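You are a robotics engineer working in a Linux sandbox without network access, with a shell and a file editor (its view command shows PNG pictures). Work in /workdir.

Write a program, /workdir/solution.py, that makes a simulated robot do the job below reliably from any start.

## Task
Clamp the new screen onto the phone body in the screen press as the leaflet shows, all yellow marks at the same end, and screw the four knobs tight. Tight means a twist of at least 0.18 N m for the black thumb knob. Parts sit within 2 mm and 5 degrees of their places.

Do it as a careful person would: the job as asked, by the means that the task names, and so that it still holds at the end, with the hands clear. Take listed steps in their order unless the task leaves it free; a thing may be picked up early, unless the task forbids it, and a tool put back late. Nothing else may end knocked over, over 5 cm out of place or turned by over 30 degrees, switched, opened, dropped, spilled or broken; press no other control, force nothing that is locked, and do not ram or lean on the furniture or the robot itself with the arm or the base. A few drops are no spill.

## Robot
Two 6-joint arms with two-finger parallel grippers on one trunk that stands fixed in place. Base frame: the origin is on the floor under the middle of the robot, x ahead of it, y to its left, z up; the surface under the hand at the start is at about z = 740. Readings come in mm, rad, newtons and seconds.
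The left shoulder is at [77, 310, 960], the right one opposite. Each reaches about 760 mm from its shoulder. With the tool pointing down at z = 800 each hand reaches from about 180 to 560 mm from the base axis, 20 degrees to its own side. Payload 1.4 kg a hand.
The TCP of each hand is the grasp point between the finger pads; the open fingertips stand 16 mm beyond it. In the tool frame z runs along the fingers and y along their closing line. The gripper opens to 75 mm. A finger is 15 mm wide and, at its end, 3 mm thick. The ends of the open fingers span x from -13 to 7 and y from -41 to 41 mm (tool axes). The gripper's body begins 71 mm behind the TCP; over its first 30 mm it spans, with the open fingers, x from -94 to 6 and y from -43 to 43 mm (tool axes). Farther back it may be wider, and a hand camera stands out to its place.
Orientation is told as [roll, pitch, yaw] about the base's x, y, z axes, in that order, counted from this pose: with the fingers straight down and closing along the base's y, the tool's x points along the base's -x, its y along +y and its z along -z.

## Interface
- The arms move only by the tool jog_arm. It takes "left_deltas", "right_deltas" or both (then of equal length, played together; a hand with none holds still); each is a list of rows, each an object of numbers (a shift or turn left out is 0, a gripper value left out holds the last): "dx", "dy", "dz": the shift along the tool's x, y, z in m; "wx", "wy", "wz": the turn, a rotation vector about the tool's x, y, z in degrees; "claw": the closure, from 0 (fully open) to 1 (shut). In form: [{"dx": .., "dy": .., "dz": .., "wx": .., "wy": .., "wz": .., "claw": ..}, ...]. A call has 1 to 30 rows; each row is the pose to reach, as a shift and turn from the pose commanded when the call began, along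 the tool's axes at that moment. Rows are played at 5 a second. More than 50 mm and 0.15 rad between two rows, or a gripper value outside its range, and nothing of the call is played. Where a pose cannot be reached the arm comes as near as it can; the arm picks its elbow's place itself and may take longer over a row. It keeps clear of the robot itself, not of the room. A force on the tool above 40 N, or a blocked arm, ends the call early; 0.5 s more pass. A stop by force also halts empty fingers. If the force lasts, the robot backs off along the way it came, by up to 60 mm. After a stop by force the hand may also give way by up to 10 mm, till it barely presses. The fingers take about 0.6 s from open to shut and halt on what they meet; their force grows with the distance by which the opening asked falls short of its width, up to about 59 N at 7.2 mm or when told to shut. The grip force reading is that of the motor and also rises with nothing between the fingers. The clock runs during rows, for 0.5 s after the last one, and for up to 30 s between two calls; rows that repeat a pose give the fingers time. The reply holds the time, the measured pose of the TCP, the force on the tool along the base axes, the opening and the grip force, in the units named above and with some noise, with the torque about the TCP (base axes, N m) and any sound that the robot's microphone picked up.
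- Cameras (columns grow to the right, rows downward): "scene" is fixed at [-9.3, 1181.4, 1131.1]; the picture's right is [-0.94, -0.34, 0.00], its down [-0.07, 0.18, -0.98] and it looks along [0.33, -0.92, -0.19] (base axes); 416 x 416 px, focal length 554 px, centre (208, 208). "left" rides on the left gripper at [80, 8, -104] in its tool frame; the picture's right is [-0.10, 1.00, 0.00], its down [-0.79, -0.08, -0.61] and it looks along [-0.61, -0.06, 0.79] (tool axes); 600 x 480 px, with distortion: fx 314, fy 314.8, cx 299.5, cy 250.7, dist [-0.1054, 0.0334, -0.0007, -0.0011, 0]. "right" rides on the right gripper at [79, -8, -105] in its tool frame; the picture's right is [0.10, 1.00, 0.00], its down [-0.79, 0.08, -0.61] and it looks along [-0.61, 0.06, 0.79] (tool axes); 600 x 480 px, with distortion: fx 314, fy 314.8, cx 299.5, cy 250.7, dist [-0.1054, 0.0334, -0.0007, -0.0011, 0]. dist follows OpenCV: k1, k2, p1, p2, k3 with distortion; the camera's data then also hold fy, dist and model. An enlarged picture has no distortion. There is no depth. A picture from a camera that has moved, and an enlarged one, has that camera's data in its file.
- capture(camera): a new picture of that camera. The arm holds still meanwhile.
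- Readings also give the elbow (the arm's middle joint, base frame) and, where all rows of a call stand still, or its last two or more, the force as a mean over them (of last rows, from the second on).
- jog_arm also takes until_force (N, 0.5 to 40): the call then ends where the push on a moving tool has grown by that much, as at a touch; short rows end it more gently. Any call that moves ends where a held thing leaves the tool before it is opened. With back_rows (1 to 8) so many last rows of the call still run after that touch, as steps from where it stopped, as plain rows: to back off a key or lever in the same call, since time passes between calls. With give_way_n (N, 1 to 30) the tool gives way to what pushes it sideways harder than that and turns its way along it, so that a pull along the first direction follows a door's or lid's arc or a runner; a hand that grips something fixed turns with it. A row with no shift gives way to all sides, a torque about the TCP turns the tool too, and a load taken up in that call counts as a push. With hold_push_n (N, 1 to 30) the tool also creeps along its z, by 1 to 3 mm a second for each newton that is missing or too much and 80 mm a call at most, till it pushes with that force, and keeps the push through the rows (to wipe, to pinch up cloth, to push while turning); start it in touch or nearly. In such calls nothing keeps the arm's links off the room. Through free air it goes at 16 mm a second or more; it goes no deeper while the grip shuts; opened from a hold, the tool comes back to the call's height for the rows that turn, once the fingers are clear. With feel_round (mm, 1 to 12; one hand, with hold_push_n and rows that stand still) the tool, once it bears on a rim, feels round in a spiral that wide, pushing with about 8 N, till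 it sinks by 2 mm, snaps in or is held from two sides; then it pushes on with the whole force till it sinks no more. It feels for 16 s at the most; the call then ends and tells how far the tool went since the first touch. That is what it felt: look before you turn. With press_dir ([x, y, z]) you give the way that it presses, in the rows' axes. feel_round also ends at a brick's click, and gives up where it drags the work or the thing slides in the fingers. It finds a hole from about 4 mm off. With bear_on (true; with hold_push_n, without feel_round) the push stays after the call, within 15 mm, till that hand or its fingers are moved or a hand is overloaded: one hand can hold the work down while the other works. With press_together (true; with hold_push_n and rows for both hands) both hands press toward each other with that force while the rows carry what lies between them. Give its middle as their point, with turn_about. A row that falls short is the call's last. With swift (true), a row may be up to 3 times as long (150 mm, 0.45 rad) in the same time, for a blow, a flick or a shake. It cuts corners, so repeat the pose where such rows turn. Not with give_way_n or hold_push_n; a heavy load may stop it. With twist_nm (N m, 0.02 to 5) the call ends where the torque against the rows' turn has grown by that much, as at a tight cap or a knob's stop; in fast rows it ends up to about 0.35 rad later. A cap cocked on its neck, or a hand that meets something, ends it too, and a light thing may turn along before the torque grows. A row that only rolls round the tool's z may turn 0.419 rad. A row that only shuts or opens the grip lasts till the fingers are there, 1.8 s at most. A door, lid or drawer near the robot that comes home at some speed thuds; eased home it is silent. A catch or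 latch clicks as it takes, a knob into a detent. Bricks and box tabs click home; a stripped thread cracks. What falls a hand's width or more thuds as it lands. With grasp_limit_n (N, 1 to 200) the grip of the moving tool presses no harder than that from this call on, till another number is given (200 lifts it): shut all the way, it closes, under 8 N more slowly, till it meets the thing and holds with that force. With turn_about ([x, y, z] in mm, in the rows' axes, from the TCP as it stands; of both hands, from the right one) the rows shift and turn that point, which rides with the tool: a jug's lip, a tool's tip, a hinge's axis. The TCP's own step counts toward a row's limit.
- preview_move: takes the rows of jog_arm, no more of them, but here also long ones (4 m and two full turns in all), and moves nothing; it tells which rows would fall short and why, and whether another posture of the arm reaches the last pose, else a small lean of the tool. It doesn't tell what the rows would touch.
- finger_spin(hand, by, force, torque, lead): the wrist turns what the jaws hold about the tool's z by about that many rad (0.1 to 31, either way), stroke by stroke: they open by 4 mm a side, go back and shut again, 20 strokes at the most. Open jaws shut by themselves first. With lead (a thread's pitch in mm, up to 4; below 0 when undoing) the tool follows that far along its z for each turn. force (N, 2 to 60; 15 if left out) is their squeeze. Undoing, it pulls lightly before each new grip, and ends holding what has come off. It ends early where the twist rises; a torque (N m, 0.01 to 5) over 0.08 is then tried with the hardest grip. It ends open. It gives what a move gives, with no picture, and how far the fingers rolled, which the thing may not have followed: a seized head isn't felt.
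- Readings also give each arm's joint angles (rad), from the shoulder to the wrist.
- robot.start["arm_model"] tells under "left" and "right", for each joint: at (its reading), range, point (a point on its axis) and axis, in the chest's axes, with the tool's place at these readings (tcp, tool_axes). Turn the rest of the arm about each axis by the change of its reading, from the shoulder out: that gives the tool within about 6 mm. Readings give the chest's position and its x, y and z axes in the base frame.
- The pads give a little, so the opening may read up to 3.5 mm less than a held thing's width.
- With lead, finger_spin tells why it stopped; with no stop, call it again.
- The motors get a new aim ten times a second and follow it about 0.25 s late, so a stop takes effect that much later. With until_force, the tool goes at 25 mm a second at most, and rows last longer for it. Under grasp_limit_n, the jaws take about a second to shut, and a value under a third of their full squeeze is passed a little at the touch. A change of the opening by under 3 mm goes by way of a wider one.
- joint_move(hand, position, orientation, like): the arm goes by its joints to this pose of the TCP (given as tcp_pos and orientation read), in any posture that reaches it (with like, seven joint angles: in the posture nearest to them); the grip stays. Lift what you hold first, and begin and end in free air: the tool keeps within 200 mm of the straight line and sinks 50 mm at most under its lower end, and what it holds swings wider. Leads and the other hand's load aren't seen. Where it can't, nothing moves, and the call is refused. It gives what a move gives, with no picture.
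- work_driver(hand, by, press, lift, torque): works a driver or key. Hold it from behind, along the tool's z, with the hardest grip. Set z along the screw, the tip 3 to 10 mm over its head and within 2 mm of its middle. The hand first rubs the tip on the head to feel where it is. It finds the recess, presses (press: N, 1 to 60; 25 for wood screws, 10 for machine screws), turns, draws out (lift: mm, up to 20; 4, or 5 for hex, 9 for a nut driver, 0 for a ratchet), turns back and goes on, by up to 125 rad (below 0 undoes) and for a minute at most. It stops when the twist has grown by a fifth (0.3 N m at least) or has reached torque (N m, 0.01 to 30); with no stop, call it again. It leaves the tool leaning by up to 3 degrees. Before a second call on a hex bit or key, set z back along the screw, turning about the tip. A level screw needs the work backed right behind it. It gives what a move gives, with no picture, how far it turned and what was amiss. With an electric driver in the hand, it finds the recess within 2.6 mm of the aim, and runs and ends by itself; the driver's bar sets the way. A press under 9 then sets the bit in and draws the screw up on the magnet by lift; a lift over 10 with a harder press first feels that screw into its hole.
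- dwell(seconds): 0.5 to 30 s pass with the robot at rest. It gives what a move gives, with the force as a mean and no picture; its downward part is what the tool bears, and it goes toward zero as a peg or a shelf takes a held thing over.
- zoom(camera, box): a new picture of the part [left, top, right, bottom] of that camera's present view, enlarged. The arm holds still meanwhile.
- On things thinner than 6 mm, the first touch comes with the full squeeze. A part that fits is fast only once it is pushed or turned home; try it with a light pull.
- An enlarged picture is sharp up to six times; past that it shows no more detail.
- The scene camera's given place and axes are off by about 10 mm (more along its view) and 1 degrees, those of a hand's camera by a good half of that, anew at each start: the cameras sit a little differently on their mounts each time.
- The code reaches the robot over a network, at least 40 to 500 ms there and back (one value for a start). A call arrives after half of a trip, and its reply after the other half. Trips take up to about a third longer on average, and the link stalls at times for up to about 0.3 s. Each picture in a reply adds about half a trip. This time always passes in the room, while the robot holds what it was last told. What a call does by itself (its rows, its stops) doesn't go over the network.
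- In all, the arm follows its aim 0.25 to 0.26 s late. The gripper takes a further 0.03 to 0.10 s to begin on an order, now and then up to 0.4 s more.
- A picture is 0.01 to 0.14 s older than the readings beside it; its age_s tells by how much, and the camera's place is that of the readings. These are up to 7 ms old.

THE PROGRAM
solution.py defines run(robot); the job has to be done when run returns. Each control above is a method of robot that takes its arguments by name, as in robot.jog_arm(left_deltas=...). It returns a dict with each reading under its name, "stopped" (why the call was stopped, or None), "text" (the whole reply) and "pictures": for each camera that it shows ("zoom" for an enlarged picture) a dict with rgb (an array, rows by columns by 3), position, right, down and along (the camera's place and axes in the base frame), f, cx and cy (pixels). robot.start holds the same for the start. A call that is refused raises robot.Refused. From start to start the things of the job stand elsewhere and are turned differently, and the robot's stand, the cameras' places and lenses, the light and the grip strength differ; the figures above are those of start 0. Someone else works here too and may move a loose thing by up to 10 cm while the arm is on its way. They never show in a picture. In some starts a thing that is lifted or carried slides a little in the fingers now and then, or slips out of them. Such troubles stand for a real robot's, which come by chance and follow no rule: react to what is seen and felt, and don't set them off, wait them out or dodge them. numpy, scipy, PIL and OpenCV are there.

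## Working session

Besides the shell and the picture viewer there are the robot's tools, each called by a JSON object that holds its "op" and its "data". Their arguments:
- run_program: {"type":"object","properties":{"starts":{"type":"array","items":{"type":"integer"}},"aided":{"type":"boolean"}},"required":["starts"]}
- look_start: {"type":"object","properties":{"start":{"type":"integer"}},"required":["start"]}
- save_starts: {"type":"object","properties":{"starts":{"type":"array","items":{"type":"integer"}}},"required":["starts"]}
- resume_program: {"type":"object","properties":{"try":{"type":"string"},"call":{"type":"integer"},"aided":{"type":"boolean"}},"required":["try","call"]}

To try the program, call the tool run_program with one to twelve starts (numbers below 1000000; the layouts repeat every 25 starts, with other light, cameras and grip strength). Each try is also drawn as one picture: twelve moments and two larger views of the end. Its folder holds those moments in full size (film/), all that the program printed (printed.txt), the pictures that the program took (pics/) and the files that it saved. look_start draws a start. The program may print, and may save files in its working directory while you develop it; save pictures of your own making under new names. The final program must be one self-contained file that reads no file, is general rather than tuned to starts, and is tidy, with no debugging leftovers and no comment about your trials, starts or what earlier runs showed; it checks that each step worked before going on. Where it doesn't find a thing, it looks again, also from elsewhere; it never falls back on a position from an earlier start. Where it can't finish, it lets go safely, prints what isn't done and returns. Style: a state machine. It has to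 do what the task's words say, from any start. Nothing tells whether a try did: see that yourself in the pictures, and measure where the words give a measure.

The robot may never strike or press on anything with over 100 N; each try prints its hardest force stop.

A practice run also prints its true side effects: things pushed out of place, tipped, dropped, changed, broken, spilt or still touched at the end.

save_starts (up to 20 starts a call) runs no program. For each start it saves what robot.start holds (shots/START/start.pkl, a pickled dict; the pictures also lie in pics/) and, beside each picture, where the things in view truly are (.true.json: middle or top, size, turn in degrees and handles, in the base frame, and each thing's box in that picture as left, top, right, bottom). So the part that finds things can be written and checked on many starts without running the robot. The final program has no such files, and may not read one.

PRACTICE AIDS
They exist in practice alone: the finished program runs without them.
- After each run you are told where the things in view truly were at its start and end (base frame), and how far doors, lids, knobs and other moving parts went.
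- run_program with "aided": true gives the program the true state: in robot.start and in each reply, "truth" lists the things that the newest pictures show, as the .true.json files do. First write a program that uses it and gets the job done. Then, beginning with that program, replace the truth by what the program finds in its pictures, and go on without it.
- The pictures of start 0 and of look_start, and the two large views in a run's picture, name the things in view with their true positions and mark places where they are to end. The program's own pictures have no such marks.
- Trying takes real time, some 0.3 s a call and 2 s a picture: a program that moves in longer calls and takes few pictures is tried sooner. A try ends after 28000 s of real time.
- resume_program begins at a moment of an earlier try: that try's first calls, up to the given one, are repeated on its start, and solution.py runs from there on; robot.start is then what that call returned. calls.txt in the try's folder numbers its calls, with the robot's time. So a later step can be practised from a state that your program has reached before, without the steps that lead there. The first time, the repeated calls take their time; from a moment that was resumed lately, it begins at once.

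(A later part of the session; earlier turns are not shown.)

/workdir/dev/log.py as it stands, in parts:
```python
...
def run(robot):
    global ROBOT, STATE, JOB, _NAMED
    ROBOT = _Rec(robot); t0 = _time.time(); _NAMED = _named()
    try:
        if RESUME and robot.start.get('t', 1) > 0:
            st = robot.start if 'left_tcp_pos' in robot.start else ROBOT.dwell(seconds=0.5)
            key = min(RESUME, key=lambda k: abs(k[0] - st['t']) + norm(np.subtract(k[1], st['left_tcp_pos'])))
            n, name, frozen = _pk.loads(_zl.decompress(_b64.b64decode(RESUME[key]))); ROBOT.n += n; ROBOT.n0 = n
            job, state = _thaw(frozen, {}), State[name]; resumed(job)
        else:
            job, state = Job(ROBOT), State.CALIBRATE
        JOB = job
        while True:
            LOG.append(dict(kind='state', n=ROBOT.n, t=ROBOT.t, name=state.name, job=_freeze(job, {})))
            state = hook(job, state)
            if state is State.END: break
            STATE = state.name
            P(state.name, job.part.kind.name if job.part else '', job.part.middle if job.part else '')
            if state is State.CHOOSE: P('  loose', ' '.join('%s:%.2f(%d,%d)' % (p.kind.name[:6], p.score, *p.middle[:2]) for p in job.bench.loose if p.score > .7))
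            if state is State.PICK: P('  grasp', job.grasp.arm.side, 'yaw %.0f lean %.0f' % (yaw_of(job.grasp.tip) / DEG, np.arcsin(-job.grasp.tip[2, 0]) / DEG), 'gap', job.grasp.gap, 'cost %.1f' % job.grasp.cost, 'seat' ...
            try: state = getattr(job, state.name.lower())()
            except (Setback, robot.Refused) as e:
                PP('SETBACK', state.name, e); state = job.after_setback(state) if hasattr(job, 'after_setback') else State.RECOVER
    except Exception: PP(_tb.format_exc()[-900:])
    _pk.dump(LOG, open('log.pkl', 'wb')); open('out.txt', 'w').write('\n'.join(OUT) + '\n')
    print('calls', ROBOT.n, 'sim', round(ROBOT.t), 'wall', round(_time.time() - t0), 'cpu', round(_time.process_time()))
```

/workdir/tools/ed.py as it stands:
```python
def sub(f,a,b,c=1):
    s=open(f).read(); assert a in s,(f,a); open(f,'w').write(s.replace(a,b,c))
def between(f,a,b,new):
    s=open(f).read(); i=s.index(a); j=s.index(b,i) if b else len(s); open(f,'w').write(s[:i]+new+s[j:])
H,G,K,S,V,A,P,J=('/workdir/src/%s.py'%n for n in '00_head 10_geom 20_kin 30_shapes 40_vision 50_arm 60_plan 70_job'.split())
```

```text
[610 1148] SETBACK MEASURE there is no place to look from
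[611 1149] SETBACK MEASURE there is no place to look from
[612 1151] SETBACK MEASURE there is no place to look from
[613 1153] SETBACK MEASURE there is no place to look from
[614 1155] SETBACK MEASURE there is no place to look from
[615 1157] SETBACK MEASURE there is no place to look from
[616 1158] SETBACK MEASURE there is no place to look from
[617 1160] SETBACK MEASURE there is no place to look from
[618 1162] SETBACK MEASURE there is no place to look from
[619 1164] SETBACK MEASURE there is no place to look from
[620 1166] SETBACK MEASURE there is no place to look from
[621 1168] SETBACK MEASURE there is no place to look from
[622 1169] SETBACK MEASURE there is no place to look from
[623 1171] SETBACK MEASURE there is no place to look from
[624 1173] SETBACK MEASURE there is no place to look from
[625 1175] SETBACK MEASURE there is no place to look from
[626 1177] SETBACK MEASURE there is no place to look from
[627 1178] SETBACK MEASURE there is no place to look from
calls 629 sim 1184 wall 1605 cpu 196

start 3: the program ran to its end; ended at 3639 s after 1540 calls; force stops 0; side effects: none; picture: runs/018_start3/film.png
truly, at the start (base frame, mm): red silicone pad middle [600.0, 230.0, 757.0], turned -90.0 degrees; purple phone body middle [600.0, 328.0, 758.0], turned -90.0 degrees; new black screen middle [600.0, -30.0, 756.0], turned -90.0 degrees; padded press plate middle [600.0, -128.0, 760.0], turned -90.0 degrees; blue clamp bar middle [576.0, 393.0, 753.0], turned 5.0 degrees; blue clamp bar middle [419.0, 358.0, 753.0], turned 94.0 degrees; white nylon collar middle [418.0, 139.0, 752.0], turned 1.0 degrees; white nylon collar middle [408.0, 66.0, 752.0], turned -13.0 degrees; white nylon collar middle [671.0, 147.0, 752.0],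 turned 87.0 degrees; white nylon collar middle [543.0, -218.0, 752.0], turned 42.0 degrees; black thumb knob middle [459.0, -19.0, 755.0], turned 100.0 degrees; black thumb knob middle [336.0, -9.0, 747.0], turned -132.0 degrees; black thumb knob middle [394.0, -80.0, 749.0], turned -89.0 degrees; black thumb knob middle [429.0, -254.0, 747.0], turned -75.0 degrees; screen press base middle [538.0, 100.0, 779.0], turned -90.0 degrees; beige work board middle [538.0, 100.0, 747.0], turned -90.0 degrees
truly, at the end (base frame, mm): red silicone pad middle [537.0, 102.0, 762.0], turned -91.0 degrees; purple phone body middle [537.0, 102.0, 768.0], turned -92.0 degrees; new black screen middle [537.0, 101.0, 772.0], turned -92.0 degrees; padded press plate middle [537.0, 101.0, 779.0], turned -92.0 degrees; blue clamp bar middle [504.0, 102.0, 788.0], turned -92.0 degrees; blue clamp bar middle [569.0, 101.0, 788.0], turned -92.0 degrees; white nylon collar middle [503.0, 56.0, 797.0], turned -46.0 degrees; white nylon collar middle [570.0, 147.0, 797.0], turned -1.0 degrees; white nylon collar middle [504.0, 149.0, 797.0], turned 87.0 degrees; white nylon collar middle [568.0, 54.0, 797.0], turned 41.0 degrees; black thumb knob middle [571.0, 147.0, 809.0], turned 20.0 degrees; black thumb knob middle [568.0, 54.0, 809.0], turned 135.0 degrees; black thumb knob middle [502.0, 55.0, 809.0], turned 142.0 degrees; black thumb knob middle [505.0, 149.0, 809.0], turned -171.0 degrees
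[869 1873] SETBACK PICK the fingers do not get down beside the knob
[1470 3544] TIGHT 14 [(False, np.float64(39.91)), (False, np.float64(40.3)), (False, np.float64(39.65)), (np.False_, np.float64(39.69))] [[571.0, 148.0, 809.0], [569.0, 54.0, 809.0], [503.0, 55.0, 809.0], [505.0, 149.0, 809.0], [504.0, 102.0, 788.0], [569.0, 101.0, 788.0]]
calls 1540 sim 3639 wall 5899 cpu 171

start 5: the program ran to its end; ended at 3453 s after 1376 calls; force stops 0; side effects: none; picture: runs/018_start5/film.png
truly, at the start (base frame, mm): red silicone pad middle [600.0, 280.0, 757.0], turned -90.0 degrees; purple phone body middle [600.0, 378.0, 758.0], turned -90.0 degrees; new black screen middle [600.0, 20.0, 756.0], turned -90.0 degrees; padded press plate middle [600.0, -78.0, 760.0], turned -90.0 degrees; blue clamp bar middle [356.0, -1.0, 745.0], turned -103.0 degrees; blue clamp bar middle [462.0, 369.0, 753.0], turned 100.0 degrees; white nylon collar middle [335.0, 332.0, 744.0], turned -39.0 degrees; white nylon collar middle [352.0, -202.0, 744.0], turned 86.0 degrees; white nylon collar middle [464.0, 61.0, 752.0], turned 143.0 degrees; white nylon collar middle [414.0, -181.0, 747.0], turned -177.0 degrees; black thumb knob middle [416.0, 118.0, 755.0], turned 45.0 degrees; black thumb knob middle [503.0, 45.0, 755.0], turned 87.0 degrees; black thumb knob middle [435.0, -48.0, 755.0], turned -62.0 degrees; black thumb knob middle [440.0, -133.0, 755.0], turned -90.0 degrees; screen press base middle [538.0, 150.0, 779.0], turned -90.0 degrees; beige work board middle [538.0, 150.0, 747.0], turned -90.0 degrees
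truly, at the end (base frame, mm): red silicone pad middle [538.0, 151.0, 762.0], turned -91.0 degrees; purple phone body middle [538.0, 151.0, 768.0], turned -91.0 degrees; new black screen middle [538.0, 151.0, 772.0], turned -91.0 degrees; padded press plate middle [538.0, 151.0, 779.0], turned 89.0 degrees; blue clamp bar middle [506.0, 152.0, 788.0], turned -91.0 degrees; blue clamp bar middle [570.0, 150.0, 788.0], turned 89.0 degrees; white nylon collar middle [570.0, 104.0, 797.0], turned 128.0 degrees; white nylon collar middle [571.0, 198.0, 797.0], turned 151.0 degrees; white nylon collar middle [506.0, 199.0, 797.0], turned -56.0 degrees; black thumb knob middle [506.0, 198.0, 809.0], turned -115.0 degrees; black thumb knob middle [504.0, 104.0, 809.0], turned -35.0 degrees; black thumb knob middle [572.0, 197.0, 809.0], turned -134.0 degrees; black thumb knob middle [570.0, 103.0, 809.0], turned -158.0 degrees; screen press base middle [538.0, 151.0, 779.0], turned -91.0 degrees; beige work board middle [538.0, 150.0, 747.0], turned -90.0 degrees
[235 486] SETBACK VERIFY the clamp bar does not sit in its place
[1307 3352] TIGHT 14 [(False, np.float64(39.72)), (False, np.float64(39.6)), (np.False_, np.float64(39.76)), (np.False_, np.float64(40.45))] [[506.0, 198.0, 809.0], [504.0, 104.0, 809.0], [572.0, 197.0, 809.0], [570.0, 103.0, 809.0], [506.0, 152.0, 788.0], [571.0, 150.0, 788.0]]
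calls 1376 sim 3453 wall 5826 cpu 170

start 7: the program ran to its end; ended at 671 s after 342 calls; force stops 1, the hardest at 40 N; side effects: none; picture: runs/018_start7/film.png
truly, at the start (base frame, mm): red silicone pad middle [600.0, 230.0, 757.0], turned -90.0 degrees; purple phone body middle [600.0, 328.0, 758.0], turned -90.0 degrees; new black screen middle [600.0, -30.0, 756.0], turned -90.0 degrees; padded press plate middle [600.0, -128.0, 760.0], turned -90.0 degrees; blue clamp bar middle [370.0, 192.0, 750.0], turned -139.0 degrees; blue clamp bar middle [334.0, 61.0, 745.0], turned -113.0 degrees; white nylon collar middle [389.0, 279.0, 744.0], turned -25.0 degrees; white nylon collar middle [320.0, -218.0, 744.0], turned 76.0 degrees; white nylon collar middle [578.0, -198.0, 752.0], turned 34.0 degrees; white nylon collar middle [489.0, -262.0, 744.0], turned -166.0 degrees; black thumb knob middle [440.0, -12.0, 755.0], turned -90.0 degrees; black thumb knob middle [395.0, -82.0, 751.0], turned -35.0 degrees; black thumb knob middle [456.0, -131.0, 755.0], turned 139.0 degrees; black thumb knob middle [435.0, -239.0, 747.0], turned 132.0 degrees; screen press base middle [538.0, 100.0, 779.0], turned -90.0 degrees; beige work board middle [538.0, 100.0, 747.0], turned -90.0 degrees
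truly, at the end (base frame, mm): red silicone pad middle [538.0, 100.0, 762.0], turned -90.0 degrees; purple phone body middle [538.0, 100.0, 768.0], turned -90.0 degrees; new black screen middle [295.0, -82.0, 741.0], turned -129.0 degrees; padded press plate middle [600.0, -128.0, 760.0], turned -90.0 degrees; blue clamp bar middle [370.0, 192.0, 750.0], turned -139.0 degrees; blue clamp bar middle [334.0, 61.0, 745.0], turned -113.0 degrees; white nylon collar middle [389.0, 279.0, 744.0], turned -25.0 degrees; white nylon collar middle [320.0, -218.0, 744.0], turned 76.0 degrees; white nylon collar middle [489.0, -262.0, 744.0], turned -166.0 degrees; black thumb knob middle [440.0, -12.0, 755.0], turned -90.0 degrees; black thumb knob middle [395.0, -82.0, 751.0], turned -34.0 degrees; black thumb knob middle [456.0, -131.0, 755.0], turned 139.0 degrees; black thumb knob middle [435.0, -239.0, 747.0], turned 132.0 degrees
 reach
[188 368] SETBACK SET_DOWN the right arm stopped: out of reach
[192 376] SETBACK SET_DOWN the right arm stopped: out of reach
[196 384] SETBACK SET_DOWN the right arm stopped: out of reach
[200 392] SETBACK SET_DOWN the right arm stopped: out of reach
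[204 400] SETBACK SET_DOWN the right arm stopped: out of reach
[208 408] SETBACK SET_DOWN the right arm stopped: out of reach
[212 416] SETBACK SET_DOWN the right arm stopped: out of reach
[216 423] SETBACK SET_DOWN the right arm stopped: out of reach
[220 431] SETBACK SET_DOWN the right arm stopped: out of reach
[224 439] SETBACK SET_DOWN the right arm stopped: out of reach
[228 447] SETBACK SET_DOWN the right arm stopped: out of reach
[232 454] SETBACK SET_DOWN the right arm stopped: out of reach
[236 462] SETBACK SET_DOWN the right arm stopped: out of reach
[240 470] SETBACK SET_DOWN the right arm stopped: out of reach
[244 478] SETBACK SET_DOWN the right arm stopped: out of reach
[248 486] SETBACK SET_DOWN the right arm stopped: out of reach
[252 494] SETBACK SET_DOWN the right arm stopped: out of reach
[256 502] SETBACK SET_DOWN the right arm stopped: out of reach
[260 509] SETBACK SET_DOWN the right arm stopped: out of reach
[264 517] SETBACK SET_DOWN the right arm stopped: out of reach
[268 525] SETBACK SET_DOWN the right arm stopped: out of reach
[272 533] SETBACK SET_DOWN the right arm stopped: out of reach
[276 541] SETBACK SET_DOWN the right arm stopped: out of reach
[280 549] SETBACK SET_DOWN the right arm stopped: out of reach
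[284 556] SETBACK SET_DOWN the right arm stopped: out of reach
[288 564] SETBACK SET_DOWN the right arm stopped: out of reach
[292 572] SETBACK SET_DOWN the right arm stopped: out of reach
[296 579] SETBACK SET_DOWN the right arm stopped: out of reach
[300 588] SETBACK SET_DOWN the right arm stopped: out of reach
[304 595] SETBACK SET_DOWN the right arm stopped: out of reach
[308 603] SETBACK SET_DOWN the right arm stopped: out of reach
[312 612] SETBACK SET_DOWN the right arm stopped: out of reach
[316 619] SETBACK SET_DOWN the right arm stopped: out of reach
[320 627] SETBACK SET_DOWN the right arm stopped: out of reach
[324 635] SETBACK SET_DOWN the right arm stopped: out of reach
[328 642] SETBACK SET_DOWN the right arm stopped: out of reach
[332 650] SETBACK SET_DOWN the right arm stopped: out of reach
[336 658] SETBACK SET_DOWN the right arm stopped: out of reach
[340 666] SETBACK SET_DOWN the right arm stopped: out of reach
calls 342 sim 671 wall 1052 cpu 144

start 9: the program ran to its end; ended at 754 s after 348 calls; force stops 0; side effects: none; picture: runs/018_start9/film.png
truly, at the start (base frame, mm): red silicone pad middle [600.0, 230.0, 757.0], turned -90.0 degrees; purple phone body middle [600.0, 328.0, 758.0], turned -90.0 degrees; new black screen middle [600.0, -30.0, 756.0], turned -90.0 degrees; padded press plate middle [600.0, -128.0, 760.0], turned -90.0 degrees; blue clamp bar middle [335.0, 232.0, 745.0], turned -13.0 degrees; blue clamp bar middle [392.0, 366.0, 750.0], turned 101.0 degrees; white nylon collar middle [391.0, 137.0, 744.0], turned -128.0 degrees; white nylon collar middle [499.0, -231.0, 747.0], turned 177.0 degrees; white nylon collar middle [462.0, -313.0, 744.0], turned 36.0 degrees; white nylon collar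 middle [479.0, -47.0, 752.0], turned -55.0 degrees; black thumb knob middle [315.0, -59.0, 747.0], turned -9.0 degrees; black thumb knob middle [467.0, -93.0, 755.0], turned -111.0 degrees; black thumb knob middle [234.0, -23.0, 747.0], turned 106.0 degrees; black thumb knob middle [433.0, -258.0, 747.0], turned 38.0 degrees; screen press base middle [538.0, 100.0, 779.0], turned -90.0 degrees; beige work board middle [538.0, 100.0, 747.0], turned -90.0 degrees
truly, at the end (base frame, mm): red silicone pad middle [538.0, 100.0, 762.0], turned -90.0 degrees; purple phone body middle [538.0, 100.0, 768.0], turned -90.0 degrees; new black screen middle [534.0, 100.0, 778.0], turned -90.0 degrees; padded press plate middle [291.0, 67.0, 745.0], turned -87.0 degrees; blue clamp bar middle [335.0, 232.0, 745.0], turned -13.0 degrees; blue clamp bar middle [392.0, 366.0, 750.0], turned 101.0 degrees; white nylon collar middle [391.0, 137.0, 744.0], turned -128.0 degrees; white nylon collar middle [462.0, -313.0, 744.0], turned 36.0 degrees; white nylon collar middle [479.0, -47.0, 752.0], turned -55.0 degrees; black thumb knob middle [315.0, -59.0, 747.0], turned -9.0 degrees; black thumb knob middle [467.0, -93.0, 755.0], turned -111.0 degrees; black thumb knob middle [234.0, -23.0, 747.0], turned 106.0 degrees; black thumb knob middle [433.0, -258.0, 747.0], turned 38.0 degrees
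 reach
[194 415] SETBACK SET_DOWN the right arm stopped: out of reach
[198 424] SETBACK SET_DOWN the right arm stopped: out of reach
[202 433] SETBACK SET_DOWN the right arm stopped: out of reach
[206 442] SETBACK SET_DOWN the right arm stopped: out of reach
[210 451] SETBACK SET_DOWN the right arm stopped: out of reach
[214 459] SETBACK SET_DOWN the right arm stopped: out of reach
[218 468] SETBACK SET_DOWN the right arm stopped: out of reach
[222 477] SETBACK SET_DOWN the right arm stopped: out of reach
[226 486] SETBACK SET_DOWN the right arm stopped: out of reach
[230 495] SETBACK SET_DOWN the right arm stopped: out of reach
[234 504] SETBACK SET_DOWN the right arm stopped: out of reach
[238 512] SETBACK SET_DOWN the right arm stopped: out of reach
[242 521] SETBACK SET_DOWN the right arm stopped: out of reach
[246 530] SETBACK SET_DOWN the right arm stopped: out of reach
[250 539] SETBACK SET_DOWN the right arm stopped: out of reach
[254 547] SETBACK SET_DOWN the right arm stopped: out of reach
[258 556] SETBACK SET_DOWN the right arm stopped: out of reach
[262 565] SETBACK SET_DOWN the right arm stopped: out of reach
[266 573] SETBACK SET_DOWN the right arm stopped: out of reach
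[270 582] SETBACK SET_DOWN the right arm stopped: out of reach
[274 591] SETBACK SET_DOWN the right arm stopped: out of reach
[278 600] SETBACK SET_DOWN the right arm stopped: out of reach
[282 608] SETBACK SET_DOWN the right arm stopped: out of reach
[286 617] SETBACK SET_DOWN the right arm stopped: out of reach
[290 626] SETBACK SET_DOWN the right arm stopped: out of reach
[294 634] SETBACK SET_DOWN the right arm stopped: out of reach
[298 643] SETBACK SET_DOWN the right arm stopped: out of reach
[302 652] SETBACK SET_DOWN the right arm stopped: out of reach
[306 660] SETBACK SET_DOWN the right arm stopped: out of reach
[310 669] SETBACK SET_DOWN the right arm stopped: out of reach
[314 678] SETBACK SET_DOWN the right arm stopped: out of reach
[318 686] SETBACK SET_DOWN the right arm stopped: out of reach
[322 695] SETBACK SET_DOWN the right arm stopped: out of reach
[326 704] SETBACK SET_DOWN the right arm stopped: out of reach
[330 713] SETBACK SET_DOWN the right arm stopped: out of reach
[334 721] SETBACK SET_DOWN the right arm stopped: out of reach
[338 730] SETBACK SET_DOWN the right arm stopped: out of reach
[342 738] SETBACK SET_DOWN the right arm stopped: out of reach
[346 747] SETBACK SET_DOWN the right arm stopped: out of reach
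calls 348 sim 754 wall 1111 cpu 128

start 10: the program ran to its end; ended at 3268 s after 1396 calls; force stops 0; side effects: none; picture: runs/018_start10/film.png
truly, at the start (base frame, mm): red silicone pad middle [600.0, 230.0, 757.0], turned -90.0 degrees; purple phone body middle [600.0, 328.0, 758.0], turned -90.0 degrees; new black screen middle [600.0, -30.0, 756.0], turned -90.0 degrees; padded press plate middle [600.0, -128.0, 760.0], turned -90.0 degrees; blue clamp bar middle [322.0, 308.0, 745.0], turned 79.0 degrees; blue clamp bar middle [418.0, 372.0, 753.0], turned 58.0 degrees; white nylon collar middle [462.0, 228.0, 752.0], turned -1.0 degrees; white nylon collar middle [490.0, 4.0, 752.0], turned 93.0 degrees; white nylon collar middle [490.0, -214.0, 752.0], turned 42.0 degrees; white nylon collar middle [380.0, 53.0, 744.0], turned 95.0 degrees; black thumb knob middle [440.0, -12.0, 755.0], turned -90.0 degrees; black thumb knob middle [484.0, -110.0, 755.0], turned 138.0 degrees; black thumb knob middle [392.0, -113.0, 749.0], turned -14.0 degrees; black thumb knob middle [527.0, -227.0, 752.0], turned 168.0 degrees; screen press base middle [538.0, 100.0, 779.0], turned -90.0 degrees; beige work board middle [538.0, 100.0, 747.0], turned -90.0 degrees
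truly, at the end (base frame, mm): red silicone pad middle [537.0, 101.0, 762.0], turned -91.0 degrees; purple phone body middle [537.0, 101.0, 768.0], turned -92.0 degrees; new black screen middle [537.0, 101.0, 772.0], turned -92.0 degrees; padded press plate middle [537.0, 101.0, 779.0], turned 89.0 degrees; blue clamp bar middle [569.0, 101.0, 788.0], turned -91.0 degrees; blue clamp bar middle [504.0, 102.0, 788.0], turned -92.0 degrees; white nylon collar middle [505.0, 149.0, 797.0], turned -11.0 degrees; white nylon collar middle [570.0, 147.0, 797.0], turned 72.0 degrees; white nylon collar middle [568.0, 54.0, 797.0], turned -8.0 degrees; white nylon collar middle [502.0, 55.0, 797.0], turned 60.0 degrees; black thumb knob middle [569.0, 53.0, 809.0], turned -145.0 degrees; black thumb knob middle [571.0, 147.0, 809.0], turned 45.0 degrees; black thumb knob middle [505.0, 149.0, 809.0], turned -130.0 degrees; black thumb knob middle [503.0, 55.0, 809.0], turned 142.0 degrees
[169 331] SETBACK VERIFY the screen does not sit in its place
[388 736] SETBACK PICK the fingers do not get down beside the collar
[1330 3183] TIGHT 14 [(np.True_, np.float64(40.27)), (False, np.float64(40.09)), (np.False_, np.float64(39.86)), (np.False_, np.float64(39.77))] [[569.0, 53.0, 809.0], [571.0, 147.0, 809.0], [505.0, 149.0, 809.0], [503.0, 55.0, 809.0], [569.0, 101.0, 788.0], [504.0, 102.0, 788.0]]
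calls 1396 sim 3268 wall 5076 cpu 191

start 11: the program ran to its end; ended at 1697 s after 854 calls; force stops 0; side effects: none; picture: runs/018_start11/film.png
truly, at the start (base frame, mm): red silicone pad middle [600.0, 280.0, 757.0], turned -90.0 degrees; purple phone body middle [600.0, 378.0, 758.0], turned -90.0 degrees; new black screen middle [600.0, 20.0, 756.0], turned -90.0 degrees; padded press plate middle [600.0, -78.0, 760.0], turned -90.0 degrees; blue clamp bar middle [421.0, 315.0, 753.0], turned 13.0 degrees; blue clamp bar middle [391.0, 419.0, 750.0], turned -78.0 degrees; white nylon collar middle [392.0, -110.0, 747.0], turned -84.0 degrees; white nylon collar middle [338.0, -181.0, 744.0], turned 13.0 degrees; white nylon collar middle [322.0, 179.0, 744.0], turned -56.0 degrees; white nylon collar middle [405.0, -144.0, 752.0], turned -109.0 degrees; black thumb knob middle [352.0, 36.0, 747.0], turned -175.0 degrees; black thumb knob middle [440.0, 17.0, 755.0], turned 117.0 degrees; black thumb knob middle [396.0, -65.0, 751.0], turned -79.0 degrees; black thumb knob middle [563.0, -169.0, 755.0], turned 136.0 degrees; screen press base middle [538.0, 150.0, 779.0], turned -90.0 degrees; beige work board middle [538.0, 150.0, 747.0], turned -90.0 degrees
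truly, at the end (base frame, mm): red silicone pad middle [538.0, 150.0, 762.0], turned -90.0 degrees; purple phone body middle [539.0, 150.0, 768.0], turned -90.0 degrees; new black screen middle [539.0, 150.0, 773.0], turned -90.0 degrees; padded press plate middle [538.0, 150.0, 779.0], turned 90.0 degrees; blue clamp bar middle [572.0, 149.0, 789.0], turned -90.0 degrees; blue clamp bar middle [506.0, 150.0, 789.0], turned 90.0 degrees; white nylon collar middle [392.0, -110.0, 747.0], turned -84.0 degrees; white nylon collar middle [338.0, -181.0, 744.0], turned 13.0 degrees; white nylon collar middle [314.0, -14.0, 744.0], turned -62.0 degrees; black thumb knob middle [352.0, 36.0, 747.0], turned -175.0 degrees; black thumb knob middle [440.0, 17.0, 755.0], turned 117.0 degrees; black thumb knob middle [396.0, -65.0, 751.0], turned -76.0 degrees; black thumb knob middle [563.0, -169.0, 755.0], turned 135.0 degrees; screen press base middle [538.0, 150.0, 779.0], turned -90.0 degrees; beige work board middle [538.0, 150.0, 747.0], turned -90.0 degrees
clamp bar does not go in
[516 1045] SETBACK INSERT the clamp bar does not go in
[704 1385] SETBACK INSERT the collar does not go in
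[708 1395] SETBACK SET_DOWN the left arm stopped: out of reach
[712 1403] SETBACK SET_DOWN the left arm stopped: out of reach
[716 1411] SETBACK SET_DOWN the left arm stopped: out of reach
[720 1419] SETBACK SET_DOWN the left arm stopped: out of reach
[724 1428] SETBACK SET_DOWN the left arm stopped: out of reach
[728 1436] SETBACK SET_DOWN the left arm stopped: out of reach
[732 1444] SETBACK SET_DOWN the left arm stopped: out of reach
[736 1452] SETBACK SET_DOWN the left arm stopped: out of reach
[740 1460] SETBACK SET_DOWN the left arm stopped: out of reach
[744 1468] SETBACK SET_DOWN the left arm stopped: out of reach
[748 1476] SETBACK SET_DOWN the left arm stopped: out of reach
[752 1484] SETBACK SET_DOWN the left arm stopped: out of reach
[756 1492] SETBACK SET_DOWN the left arm stopped: out of reach
[760 1500] SETBACK SET_DOWN the left arm stopped: out of reach
[764 1508] SETBACK SET_DOWN the left arm stopped: out of reach
[768 1516] SETBACK SET_DOWN the left arm stopped: out of reach
[772 1525] SETBACK SET_DOWN the left arm stopped: out of reach
[776 1533] SETBACK SET_DOWN the left arm stopped: out of reach
[780 1541] SETBACK SET_DOWN the left arm stopped: out of reach
[784 1550] SETBACK SET_DOWN the left arm stopped: out of reach
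[788 1558] SETBACK SET_DOWN the left arm stopped: out of reach
[792 1566] SETBACK SET_DOWN the left arm stopped: out of reach
[796 1574] SETBACK SET_DOWN the left arm stopped: out of reach
[800 1582] SETBACK SET_DOWN the left arm stopped: out of reach
[804 1590] SETBACK SET_DOWN the left arm stopped: out of reach
[808 1598] SETBACK SET_DOWN the left arm stopped: out of reach
[812 1607] SETBACK SET_DOWN the left arm stopped: out of reach
[816 1615] SETBACK SET_DOWN the left arm stopped: out of reach
[820 1624] SETBACK SET_DOWN the left arm stopped: out of reach
[824 1632] SETBACK SET_DOWN the left arm stopped: out of reach
[828 1641] SETBACK SET_DOWN the left arm stopped: out of reach
[832 1650] SETBACK SET_DOWN the left arm stopped: out of reach
[836 1658] SETBACK SET_DOWN the left arm stopped: out of reach
[840 1667] SETBACK SET_DOWN the left arm stopped: out of reach
[844 1675] SETBACK SET_DOWN the left arm stopped: out of reach
[848 1683] SETBACK SET_DOWN the left arm stopped: out of reach
[852 1691] SETBACK SET_DOWN the left arm stopped: out of reach
calls 854 sim 1697 wall 2167 cpu 168

start 14: the program ran to its end; ended at 3125 s after 1340 calls; force stops 0; side effects: none; picture: runs/018_start14/film.png
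truly, at the start (base frame, mm): red silicone pad middle [600.0, 280.0, 757.0], turned -90.0 degrees; purple phone body middle [600.0, 378.0, 758.0], turned -90.0 degrees; new black screen middle [600.0, 20.0, 756.0], turned -90.0 degrees; padded press plate middle [600.0, -78.0, 760.0], turned -90.0 degrees; blue clamp bar middle [505.0, 408.0, 753.0], turned 92.0 degrees; blue clamp bar middle [398.0, 336.0, 751.0], turned -82.0 degrees; white nylon collar middle [397.0, -104.0, 748.0], turned 165.0 degrees; white nylon collar middle [381.0, 177.0, 744.0], turned -134.0 degrees; white nylon collar middle [354.0, 138.0, 744.0], turned 152.0 degrees; white nylon collar middle [390.0, -185.0, 744.0], turned 173.0 degrees; black thumb knob middle [331.0, 36.0, 747.0], turned -84.0 degrees; black thumb knob middle [336.0, -74.0, 747.0], turned -178.0 degrees; black thumb knob middle [474.0, -84.0, 755.0], turned 153.0 degrees; black thumb knob middle [556.0, -177.0, 751.0], turned -162.0 degrees; screen press base middle [538.0, 150.0, 779.0], turned -90.0 degrees; beige work board middle [538.0, 150.0, 747.0], turned -90.0 degrees
truly, at the end (base frame, mm): red silicone pad middle [537.0, 150.0, 762.0], turned -91.0 degrees; purple phone body middle [537.0, 151.0, 768.0], turned -91.0 degrees; new black screen middle [537.0, 150.0, 772.0], turned -91.0 degrees; padded press plate middle [537.0, 151.0, 779.0], turned 89.0 degrees; blue clamp bar middle [569.0, 151.0, 788.0], turned -91.0 degrees; blue clamp bar middle [504.0, 152.0, 788.0], turned -91.0 degrees; white nylon collar middle [505.0, 198.0, 797.0], turned 142.0 degrees; white nylon collar middle [570.0, 198.0, 797.0], turned -147.0 degrees; white nylon collar middle [569.0, 104.0, 797.0], turned 157.0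 degrees; black thumb knob middle [569.0, 103.0, 809.0], turned -147.0 degrees; black thumb knob middle [503.0, 104.0, 809.0], turned 91.0 degrees; black thumb knob middle [570.0, 197.0, 809.0], turned 80.0 degrees; black thumb knob middle [504.0, 198.0, 809.0], turned 154.0 degrees; screen press base middle [537.0, 151.0, 779.0], turned -91.0 degrees; beige work board middle [537.0, 150.0, 747.0], turned -90.0 degrees
[702 1507] SETBACK PICK the knob is no longer where it was
[1271 3033] TIGHT 14 [(np.False_, np.float64(40.23)), (np.True_, np.float64(39.99)), (False, np.float64(39.89)), (np.False_, np.float64(40.39))] [[569.0, 103.0, 809.0], [503.0, 104.0, 809.0], [570.0, 197.0, 809.0], [504.0, 198.0, 809.0], [569.0, 151.0, 788.0], [504.0, 151.0, 788.0]]
calls 1340 sim 3124 wall 4820 cpu 161

start 17: the program ran to its end; ended at 882 s after 415 calls; force stops 0; side effects: none; picture: runs/018_start17/film.png
truly, at the start (base frame, mm): red silicone pad middle [600.0, 180.0, 757.0], turned -90.0 degrees; purple phone body middle [600.0, 278.0, 758.0], turned -90.0 degrees; new black screen middle [600.0, -80.0, 756.0], turned -90.0 degrees; padded press plate middle [600.0, -178.0, 760.0], turned -90.0 degrees; blue clamp bar middle [329.0, 163.0, 745.0], turned 179.0 degrees; blue clamp bar middle [358.0, 65.0, 750.0], turned 169.0 degrees; white nylon collar middle [374.0, -11.0, 744.0], turned 57.0 degrees; white nylon collar middle [302.0, -109.0, 744.0], turned 80.0 degrees; white nylon collar middle [535.0, -363.0, 744.0], turned 113.0 degrees; white nylon collar middle [473.0, -289.0, 744.0], turned 67.0 degrees; black thumb knob middle [480.0, -78.0, 755.0], turned -123.0 degrees; black thumb knob middle [353.0, -111.0, 747.0], turned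 -152.0 degrees; black thumb knob middle [473.0, -191.0, 755.0], turned 132.0 degrees; black thumb knob middle [393.0, -302.0, 747.0], turned 135.0 degrees; screen press base middle [538.0, 50.0, 779.0], turned -90.0 degrees; beige work board middle [538.0, 50.0, 747.0], turned -90.0 degrees
truly, at the end (base frame, mm): red silicone pad middle [538.0, 50.0, 762.0], turned -90.0 degrees; purple phone body middle [538.0, 50.0, 768.0], turned -90.0 degrees; new black screen middle [286.0, -8.0, 741.0], turned -129.0 degrees; padded press plate middle [600.0, -178.0, 760.0], turned -90.0 degrees; blue clamp bar middle [329.0, 163.0, 745.0], turned 179.0 degrees; blue clamp bar middle [358.0, 65.0, 749.0], turned 169.0 degrees; white nylon collar middle [374.0, -11.0, 744.0], turned 57.0 degrees; white nylon collar middle [302.0, -109.0, 744.0], turned 80.0 degrees; white nylon collar middle [535.0, -363.0, 744.0], turned 113.0 degrees; white nylon collar middle [473.0, -289.0, 744.0], turned 67.0 degrees; black thumb knob middle [480.0, -78.0, 755.0], turned -123.0 degrees; black thumb knob middle [353.0, -111.0, 747.0], turned -152.0 degrees; black thumb knob middle [473.0, -191.0, 755.0], turned 132.0 degrees; black thumb knob middle [393.0, -302.0, 747.0], turned 135.0 degrees
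79 383] SETBACK PICK the screen is no longer where it was
[193 415] SETBACK PICK the screen is no longer where it was
[207 447] SETBACK PICK the screen is no longer where it was
[221 478] SETBACK PICK the screen is no longer where it was
[242 524] SETBACK PICK the right arm stopped: stopped in row 9 (right hand): the held thing left the tool; the commanded pose is now the measured one
[266 577] SETBACK PICK the screen is no longer where it was
[289 628] SETBACK SET_DOWN the right arm stopped: out of reach
[293 636] SETBACK SET_DOWN the right arm stopped: out of reach
[297 644] SETBACK SET_DOWN the right arm stopped: out of reach
[301 652] SETBACK SET_DOWN the right arm stopped: out of reach
[305 660] SETBACK SET_DOWN the right arm stopped: out of reach
[309 668] SETBACK SET_DOWN the right arm stopped: out of reach
[313 676] SETBACK SET_DOWN the right arm stopped: out of reach
[317 684] SETBACK SET_DOWN the right arm stopped: out of reach
[321 692] SETBACK SET_DOWN the right arm stopped: out of reach
[325 700] SETBACK SET_DOWN the right arm stopped: out of reach
[329 708] SETBACK SET_DOWN the right arm stopped: out of reach
[333 716] SETBACK SET_DOWN the right arm stopped: out of reach
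[337 724] SETBACK SET_DOWN the right arm stopped: out of reach
[341 732] SETBACK SET_DOWN the right arm stopped: out of reach
[345 740] SETBACK SET_DOWN the right arm stopped: out of reach
[349 748] SETBACK SET_DOWN the right arm stopped: out of reach
[353 756] SETBACK SET_DOWN the right arm stopped: out of reach
[357 764] SETBACK SET_DOWN the right arm stopped: out of reach
[361 772] SETBACK SET_DOWN the right arm stopped: out of reach
[365 780] SETBACK SET_DOWN the right arm stopped: out of reach
[369 788] SETBACK SET_DOWN the right arm stopped: out of reach
[373 796] SETBACK SET_DOWN the right arm stopped: out of reach
[377 804] SETBACK SET_DOWN the right arm stopped: out of reach
[381 812] SETBACK SET_DOWN the right arm stopped: out of reach
[385 820] SETBACK SET_DOWN the right arm stopped: out of reach
[389 828] SETBACK SET_DOWN the right arm stopped: out of reach
[393 836] SETBACK SET_DOWN the right arm stopped: out of reach
[397 844] SETBACK SET_DOWN the right arm stopped: out of reach
[401 852] SETBACK SET_DOWN the right arm stopped: out of reach
[405 860] SETBACK SET_DOWN the right arm stopped: out of reach
[409 868] SETBACK SET_DOWN the right arm stopped: out of reach
[413 876] SETBACK SET_DOWN the right arm stopped: out of reach
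calls 415 sim 882 wall 1243 cpu 174

start 20: the program ran to its end; ended at 2731 s after 1641 calls; force stops 0; side effects: none; picture: runs/018_start20/film.png
truly, at the start (base frame, mm): red silicone pad middle [650.0, 280.0, 757.0], turned -90.0 degrees; purple phone body middle [650.0, 378.0, 758.0], turned -90.0 degrees; new black screen middle [650.0, 20.0, 756.0], turned -90.0 degrees; padded press plate middle [650.0, -78.0, 760.0], turned -90.0 degrees; blue clamp bar middle [423.0, 269.0, 749.0], turned 67.0 degrees; blue clamp bar middle [481.0, 434.0, 753.0], turned 163.0 degrees; white nylon collar middle [503.0, -187.0, 744.0], turned 25.0 degrees; white nylon collar middle [460.0, -152.0, 752.0], turned 108.0 degrees; white nylon collar middle [461.0, -201.0, 744.0], turned -143.0 degrees; white nylon collar middle [527.0, 56.0, 752.0], turned 53.0 degrees; black thumb knob middle [329.0, 143.0, 747.0], turned -66.0 degrees; black thumb knob middle [481.0, 24.0, 755.0], turned -95.0 degrees; black thumb knob middle [490.0, -76.0, 755.0], turned -90.0 degrees; black thumb knob middle [382.0, -142.0, 747.0], turned -51.0 degrees; screen press base middle [588.0, 150.0, 779.0], turned -90.0 degrees; beige work board middle [588.0, 150.0, 747.0], turned -90.0 degrees
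truly, at the end (base frame, mm): red silicone pad middle [650.0, 280.0, 757.0], turned -90.0 degrees; purple phone body middle [650.0, 378.0, 758.0], turned -90.0 degrees; new black screen middle [650.0, 20.0, 756.0], turned -90.0 degrees; padded press plate middle [650.0, -78.0, 760.0], turned -90.0 degrees; blue clamp bar middle [423.0, 269.0, 749.0], turned 67.0 degrees; blue clamp bar middle [481.0, 434.0, 753.0], turned 163.0 degrees; white nylon collar middle [503.0, -187.0, 744.0], turned 25.0 degrees; white nylon collar middle [460.0, -152.0, 752.0], turned 108.0 degrees; white nylon collar middle [461.0, -201.0, 744.0], turned -143.0 degrees; white nylon collar middle [527.0, 56.0, 752.0], turned 53.0 degrees; black thumb knob middle [481.0, 24.0, 755.0], turned -95.0 degrees; black thumb knob middle [490.0, -76.0, 755.0], turned -90.0 degrees; black thumb knob middle [382.0, -142.0, 747.0], turned -51.0 degrees; screen press base middle [588.0, 150.0, 779.0], turned -90.0 degrees
ETBACK CALIBRATE the right camera has too few good views of the press
[519 881] SETBACK CALIBRATE the right camera has too few good views of the press
[559 946] SETBACK CALIBRATE the right camera has too few good views of the press
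[599 1011] SETBACK CALIBRATE the right camera has too few good views of the press
[639 1075] SETBACK CALIBRATE the right camera has too few good views of the press
[679 1139] SETBACK CALIBRATE the right camera has too few good views of the press
[719 1205] SETBACK CALIBRATE the right camera has too few good views of the press
[759 1272] SETBACK CALIBRATE the right camera has too few good views of the press
[799 1338] SETBACK CALIBRATE the right camera has too few good views of the press
[839 1404] SETBACK CALIBRATE the right camera has too few good views of the press
[879 1471] SETBACK CALIBRATE the right camera has too few good views of the press
[919 1537] SETBACK CALIBRATE the right camera has too few good views of the press
[959 1603] SETBACK CALIBRATE the right camera has too few good views of the press
[999 1670] SETBACK CALIBRATE the right camera has too few good views of the press
[1039 1736] SETBACK CALIBRATE the right camera has too few good views of the press
[1079 1802] SETBACK CALIBRATE the right camera has too few good views of the press
[1119 1867] SETBACK CALIBRATE the right camera has too few good views of the press
[1159 1933] SETBACK CALIBRATE the right camera has too few good views of the press
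[1199 2000] SETBACK CALIBRATE the right camera has too few good views of the press
[1239 2068] SETBACK CALIBRATE the right camera has too few good views of the press
[1279 2135] SETBACK CALIBRATE the right camera has too few good views of the press
[1319 2202] SETBACK CALIBRATE the right camera has too few good views of the press
[1359 2268] SETBACK CALIBRATE the right camera has too few good views of the press
[1399 2334] SETBACK CALIBRATE the right camera has too few good views of the press
[1439 2398] SETBACK CALIBRATE the right camera has too few good views of the press
[1479 2463] SETBACK CALIBRATE the right camera has too few good views of the press
[1519 2529] SETBACK CALIBRATE the right camera has too few good views of the press
[1559 2594] SETBACK CALIBRATE the right camera has too few good views of the press
[1599 2659] SETBACK CALIBRATE the right camera has too few good views of the press
[1639 2724] SETBACK CALIBRATE the right camera has too few good views of the press
calls 1641 sim 2731 wall 3225 cpu 594
```

```bash
cd /workdir
sed -i "s/PP('SETBACK'/P('SETBACK'/" dev/log.py
grep -E "TURN|STEP|STOP|sound|RUN_DOWN" runs/018_start10/out.txt | grep -v TEXT | sed -e "s/np.float64//g; s/'base'.*//; s/\.0,/,/g; s/the commanded pose.*//" | cut -c1-150 > /tmp/t.txt; wc -l /tmp/t.txt; sed -n '1,16p' /tmp/t.txt; echo; awk '/TIGHTEN/{f=1} f' runs/018_start10/out.txt | grep -E "TURN" | awk 'NR%4==1' | sed -e "s/np.float64//g; s/'base'.*//; s/\.0,/,/g; s/e0.*e1/e1/"| cut -c1-150; grep STOP /tmp/t.txt | sed 's/.*hand)://' | sed 's/[0-9.]\+/N/g' | sort | uniq -c; grep -A1 STEP /tmp/t.txt | cut -c10-100
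```

```text
185 /tmp/t.txt
[549 1004] RUN_DOWN knob [571.2 133.3 818.2]
[556 1024]    TURN e0 [ 5.9 -4.6 24.7] e1 [-2.4  0.8 -4.9] gap 24.8 24.8 deg 103 False Tz 0.09 z 47.25 ([0, 0, 47.5], 12, 0, 
[559 1034]    TURN e0 [ 0.6  0.7 -2.4] e1 [-0.   0.8 -2.2] gap 24.3 24.1 deg 103 False Tz 0.11 z 46.96 ([0, 0, 46.5], -91, 0, 
[562 1046]    TURN e0 [ 0.7  1.6 -1.8] e1 [ 0.6  1.  -1.6] gap 25.0 25.0 deg 103 False Tz 0.04 z 46.68 ([0, 0, 46.5], 166, 0, 
[565 1056]    TURN e0 [ 1.   0.8 -2.2] e1 [ 1.   0.6 -2.1] gap 25.1 25.1 deg 103 False Tz 0.05 z 46.39 ([0, 0, 46.5], 65, 0, 
[568 1067]    TURN e0 [ 0.7  0.8 -0.7] e1 [ 0.7  0.9 -0.6] gap 24.7 24.7 deg 103 False Tz 0.1 z 46.10 ([0, 0, 46.5], -38, 0, 
[571 1078]    TURN e0 [ 0.6  1.3 -1.9] e1 [ 0.   1.  -1.9] gap 24.4 24.3 deg 103 False Tz 0.09 z 45.82 ([0, 0, 45.5], -141, 0, 
[574 1088]    TURN e0 [ 0.2  1.1 -1.7] e1 [-0.3  0.8 -1.7] gap 25.2 25.1 deg 103 False Tz 0.11 z 45.53 ([0, 0, 45.5], 116, 0, 
[577 1099]    TURN e0 [ 1.2  0.6 -1.4] e1 [ 1.1  0.9 -1.4] gap 25.0 25.0 deg 103 False Tz 0.07 z 45.25 ([0, 0, 45.5], 12, 0, 
[580 1109]    TURN e0 [ 0.1  1.5 -1.4] e1 [-0.   1.1 -1.2] gap 24.4 24.4 deg 103 False Tz 0.06 z 44.96 ([0, 0, 44.5], -91, 0, 
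[583 1120]    TURN e0 [-0.   1.  -1.4] e1 [-0.3  0.9 -1.3] gap 25.0 24.8 deg 103 False Tz 0.07 z 44.68 ([0, 0, 44.5], 166, 0, 
[586 1131]    TURN e0 [-0.1 -0.  -1.3] e1 [-0.2  0.8 -1.3] gap 25.1 25.1 deg 103 False Tz 0.07 z 44.39 ([0, 0, 44.5], 63, 0, 
[589 1142]    TURN e0 [-0.6  1.7 -1.3] e1 [-0.6  1.  -0.7] gap 24.6 24.6 deg 103 False Tz 0.07 z 44.10 ([0, 0, 44.5], -41, 0, 
[592 1152]    TURN e0 [-0.2  1.5 -1.1] e1 [-0.4  1.  -1. ] gap 24.4 24.3 deg 103 False Tz 0.07 z 43.82 ([0, 0, 43.5], -143, 0, 
[595 1163]    TURN e0 [-0.2  1.2 -0.3] e1 [-0.4  1.  -0.2] gap 25.1 25.1 deg 103 False Tz 0.11 z 43.53 ([0, 0, 43.5], 114, 0, 
[598 1173]    TURN e0 [ 0.1  0.3 -0.9] e1 [ 0.4  1.2 -1. ] gap 24.6 24.4 deg 103 False Tz 0.04 z 43.25 ([0, 0, 43.5], 9, 0, 

[883 1939]    TURN e1 [-1.9  1.7 -4. ] gap 24.8 24.8 deg 87 False Tz 0.11 z 42.74 ([0, 0, 42.5], -173, 0, 
[915 2029]    TURN e1 [-1.3  1.1 -3.1] gap 24.7 24.6 deg 87 False Tz 0.08 z 42.50 ([0, 0, 42.5], 101, 0, 
[948 2119]    TURN e1 [-2.   1.7 -3.9] gap 24.4 24.4 deg 87 False Tz 0.12 z 42.26 ([0, 0, 42.5], 14, 0, 
[980 2208]    TURN e1 [-0.9  1.2 -0.6] gap 24.3 24.2 deg 87 False Tz 0.11 z 42.01 ([0, 0, 42.5], -73, 0, 
[1013 2298]    TURN e1 [-1.4  1.4 -3.6] gap 24.4 24.3 deg 87 False Tz 0.13 z 41.77 ([0, 0, 41.5], -160, 0, 
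[1045 2389]    TURN e1 [-1.7  1.2 -2.1] gap 24.3 24.4 deg 87 False Tz 0.27 z 41.53 ([0, 0, 41.5], 115, 0, 
[1077 2480]    TURN e1 [-1.7  1.4 -6.3] gap 24.8 24.3 deg 86 False Tz 0.39 z 41.29 ([0, 0, 41.5], 61, 0, 
[1108 2573]    TURN e1 [-2.3  1.4 -4.8] gap 24.4 25.2 deg 86 False Tz 0.3 z 41.05 ([0, 0, 41.5], 46, 0, 
[1140 2669]    TURN e1 [-0.9  0.9 -1.3] gap 24.6 0.0 deg 79 True Tz -0.07 z 40.83 ([0, 0, 41.5], 46, 0, 
[1173 2763]    TURN e1 [-1.4  0.8 -1.8] gap 24.8 12.2 deg 81 True Tz 0.05 z 40.61 ([0.2, -0.4, 41.5], 46, 0, 
[1205 2851]    TURN e1 [-1.1  0.8 -1.7] gap 24.8 24.3 deg 11 True Tz -0.03 z 40.58 ([0.2, -0.4, 41.5], 45, 0, 
[1237 2945]    TURN e1 [-1.5  1.1 -3.7] gap 25.0 23.0 deg 88 False Tz 0.23 z 40.33 ([0.2, -0.4, 41.5], 45, 0, 
[1268 3030]    TURN e1 [-1.7  1.1 -3.3] gap 25.0 24.3 deg 11 True Tz 0.06 z 40.30 ([0.2, -0.4, 41.5], 45, 0, 
[1301 3119]    TURN e1 [-2.1  1.  -2.5] gap 24.8 24.3 deg 11 True Tz -0.01 z 40.27 ([0.2, -0.4, 41.5], 45, 0, 
     13  the held thing left the tool; 
      5  the torque grew by the amount asked; 
6]    STEP 20 yaw 1.1 Tz 0.05 gap 24.4 ([-0.2, 0.4, 41.5], 142, 0, 
8]    STEP 20 yaw 2.9 Tz 0.16 gap 24.4 ([-0.2, 0.4, 41.5], 142, 0, 
9]    STEP 20 yaw 4.5 Tz 0.23 gap 24.3 ([-0.2, 0.4, 41.5], 142, 0, 
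0]    STEP 20 yaw 6.2 Tz 0.31 gap 24.3 ([-0.2, 0.4, 41.5], 142, 0, 
1]    STEP 20 yaw 7.8 Tz 0.41 gap 24.3 ([-0.2, 0.4, 41.5], 142, 0, 
2]    STEP 20 yaw 9.7 Tz 0.39 gap 24.3 ([-0.2, 0.4, 41.5], 142, 0, 
3]    STEP 20 yaw 12.1 Tz 0.31 gap 24.4 ([-0.2, 0.4, 41.5], 142, 0, 
4]    STEP 20 yaw 14.3 Tz 0.29 gap 24.4 ([-0.2, 0.4, 41.5], 142, 0, 
5]    STEP 20 yaw 16.3 Tz 0.31 gap 24.6 ([-0.2, 0.4, 41.5], 142, 0, 
6]    STEP 20 yaw 18.4 Tz 0.3 gap 24.7 ([-0.2, 0.4, 41.5], 142, 0, 
7]    STEP 20 yaw 20.2 Tz 0.31 gap 24.7 ([-0.2, 0.4, 41.5], 142, 0, 
8]    STEP 20 yaw 22.4 Tz 0.26 gap 24.7 ([-0.2, 0.4, 41.5], 142, 0, 
9]    STEP 20 yaw 24.0 Tz 0.29 gap 24.8 ([-0.2, 0.4, 41.5], 142, 0, 
0]    STEP 20 yaw 26.2 Tz 0.3 gap 24.8 ([-0.2, 0.4, 41.5], 142, 0, 
1]    STEP 20 yaw 28.2 Tz 0.34 gap 24.8 ([-0.2, 0.4, 41.5], 142, 0, 
2]    STEP 20 yaw 29.9 Tz 0.36 gap 24.8 ([-0.2, 0.4, 41.5], 142, 0, 
2]    STEP 35 yaw 0.9 Tz 0.19 gap 24.2 ([-0.2, 0.4, 41.5], 142, 0, 
3]    STEP 35 yaw 2.6 Tz 0.26 gap 24.1 ([-0.2, 0.4, 41.5], 142, 0, 
4]    STEP 35 yaw 4.1 Tz 0.39 gap 24.1 ([-0.2, 0.4, 41.5], 142, 0, 
4]    STEP 35 yaw 5.2 Tz 0.51 gap 24.1 ([-0.2, 0.4, 41.5], 142, 0, 
6]    STEP 35 yaw 7.0 Tz 0.67 gap 24.1 ([-0.2, 0.4, 41.5], 142, 0, 
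7]    STEP 35 yaw 8.6 Tz 0.7 gap 24.1 ([-0.2, 0.4, 41.5], 142, 0, 
8]    STEP 35 yaw 10.6 Tz 0.71 gap 24.1 ([-0.2, 0.4, 41.5], 142, 0, 
9]    STEP 35 yaw 12.4 Tz 0.64 gap 24.2 ([-0.2, 0.4, 41.5], 142, 0, 
0]    STEP 35 yaw 14.7 Tz 0.61 gap 24.3 ([-0.2, 0.4, 41.5], 142, 0, 
0]    STEP 35 yaw 17.1 Tz 0.54 gap 24.4 ([-0.2, 0.4, 41.5], 142, 0, 
2]    STEP 35 yaw 19.3 Tz 0.49 gap 24.4 ([-0.2, 0.4, 41.5], 142, 0, 
2]    STEP 35 yaw 21.4 Tz 0.56 gap 24.3 ([-0.2, 0.4, 41.5], 142, 0, 
4]    STEP 35 yaw 23.3 Tz 0.52 gap 24.3 ([-0.2, 0.4, 41.5], 142, 0, 
4]    STEP 35 yaw 26.2 Tz 0.16 gap 24.1 ([-0.2, 0.4, 41.5], 142, 0, 
5]    STEP 35 yaw 28.3 Tz 0.26 gap 23.9 ([-0.2, 0.4, 41.5], 142, 0, 
6]    STEP 35 yaw 29.8 Tz 0.31 gap 23.8 ([-0.2, 0.4, 41.5], 142, 0, 
6]    STEP 200 yaw 0.2 Tz 0.21 gap 23.8 ([-0.2, 0.4, 41.5], 142, 0, 
7]    STEP 200 yaw 1.4 Tz 0.56 gap 23.7 ([-0.2, 0.4, 41.5], 142, 0, 
8]    STEP 200 yaw 2.6 Tz 0.69 gap 23.7 ([-0.2, 0.4, 41.5], 142, 0, 
9]    STEP 200 yaw 4.1 Tz 0.8 gap 23.7 ([-0.2, 0.4, 41.5], 142, 0, 
0]    STEP 200 yaw 5.5 Tz 0.95 gap 23.7 ([-0.2, 0.4, 41.5], 142, 0, 
1]    STEP 200 yaw 6.9 Tz 1.08 gap 23.7 ([-0.2, 0.4, 41.5], 142, 0, 
2]    STEP 200 yaw 8.6 Tz 1.13 gap 23.8 ([-0.2, 0.4, 41.5], 142, 0, 
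3]    STEP 200 yaw 10.5 Tz 1.08 gap 23.9 ([-0.2, 0.4, 41.5], 142, 0, 
4]    STEP 200 yaw 12.7 Tz 1.06 gap 24.1 ([-0.2, 0.4, 41.5], 142, 0, 
5]    STEP 200 yaw 15.0 Tz 1.02 gap 24.1 ([-0.2, 0.4, 41.5], 142, 0, 
6]    STEP 200 yaw 17.2 Tz 0.94 gap 24.2 ([-0.2, 0.4, 41.5], 142, 0, 
7]    STEP 200 yaw 19.1 Tz 1.02 gap 24.1 ([-0.2, 0.4, 41.5], 142, 0, 
8]    STEP 200 yaw 21.5 Tz 0.9 gap 24.2 ([-0.2, 0.4, 41.5], 142, 0, 
9]    STEP 200 yaw 23.0 Tz 0.98 gap 24.2 ([-0.2, 0.4, 41.5], 142, 0, 
0]    STEP 200 yaw 27.3 Tz 0.49 gap 23.5 ([-0.2, 0.4, 41.5], 142, 0, 
1]    STEP 200 yaw 28.7 Tz 0.66 gap 23.5 ([-0.2, 0.4, 41.5], 142, 0, 
```

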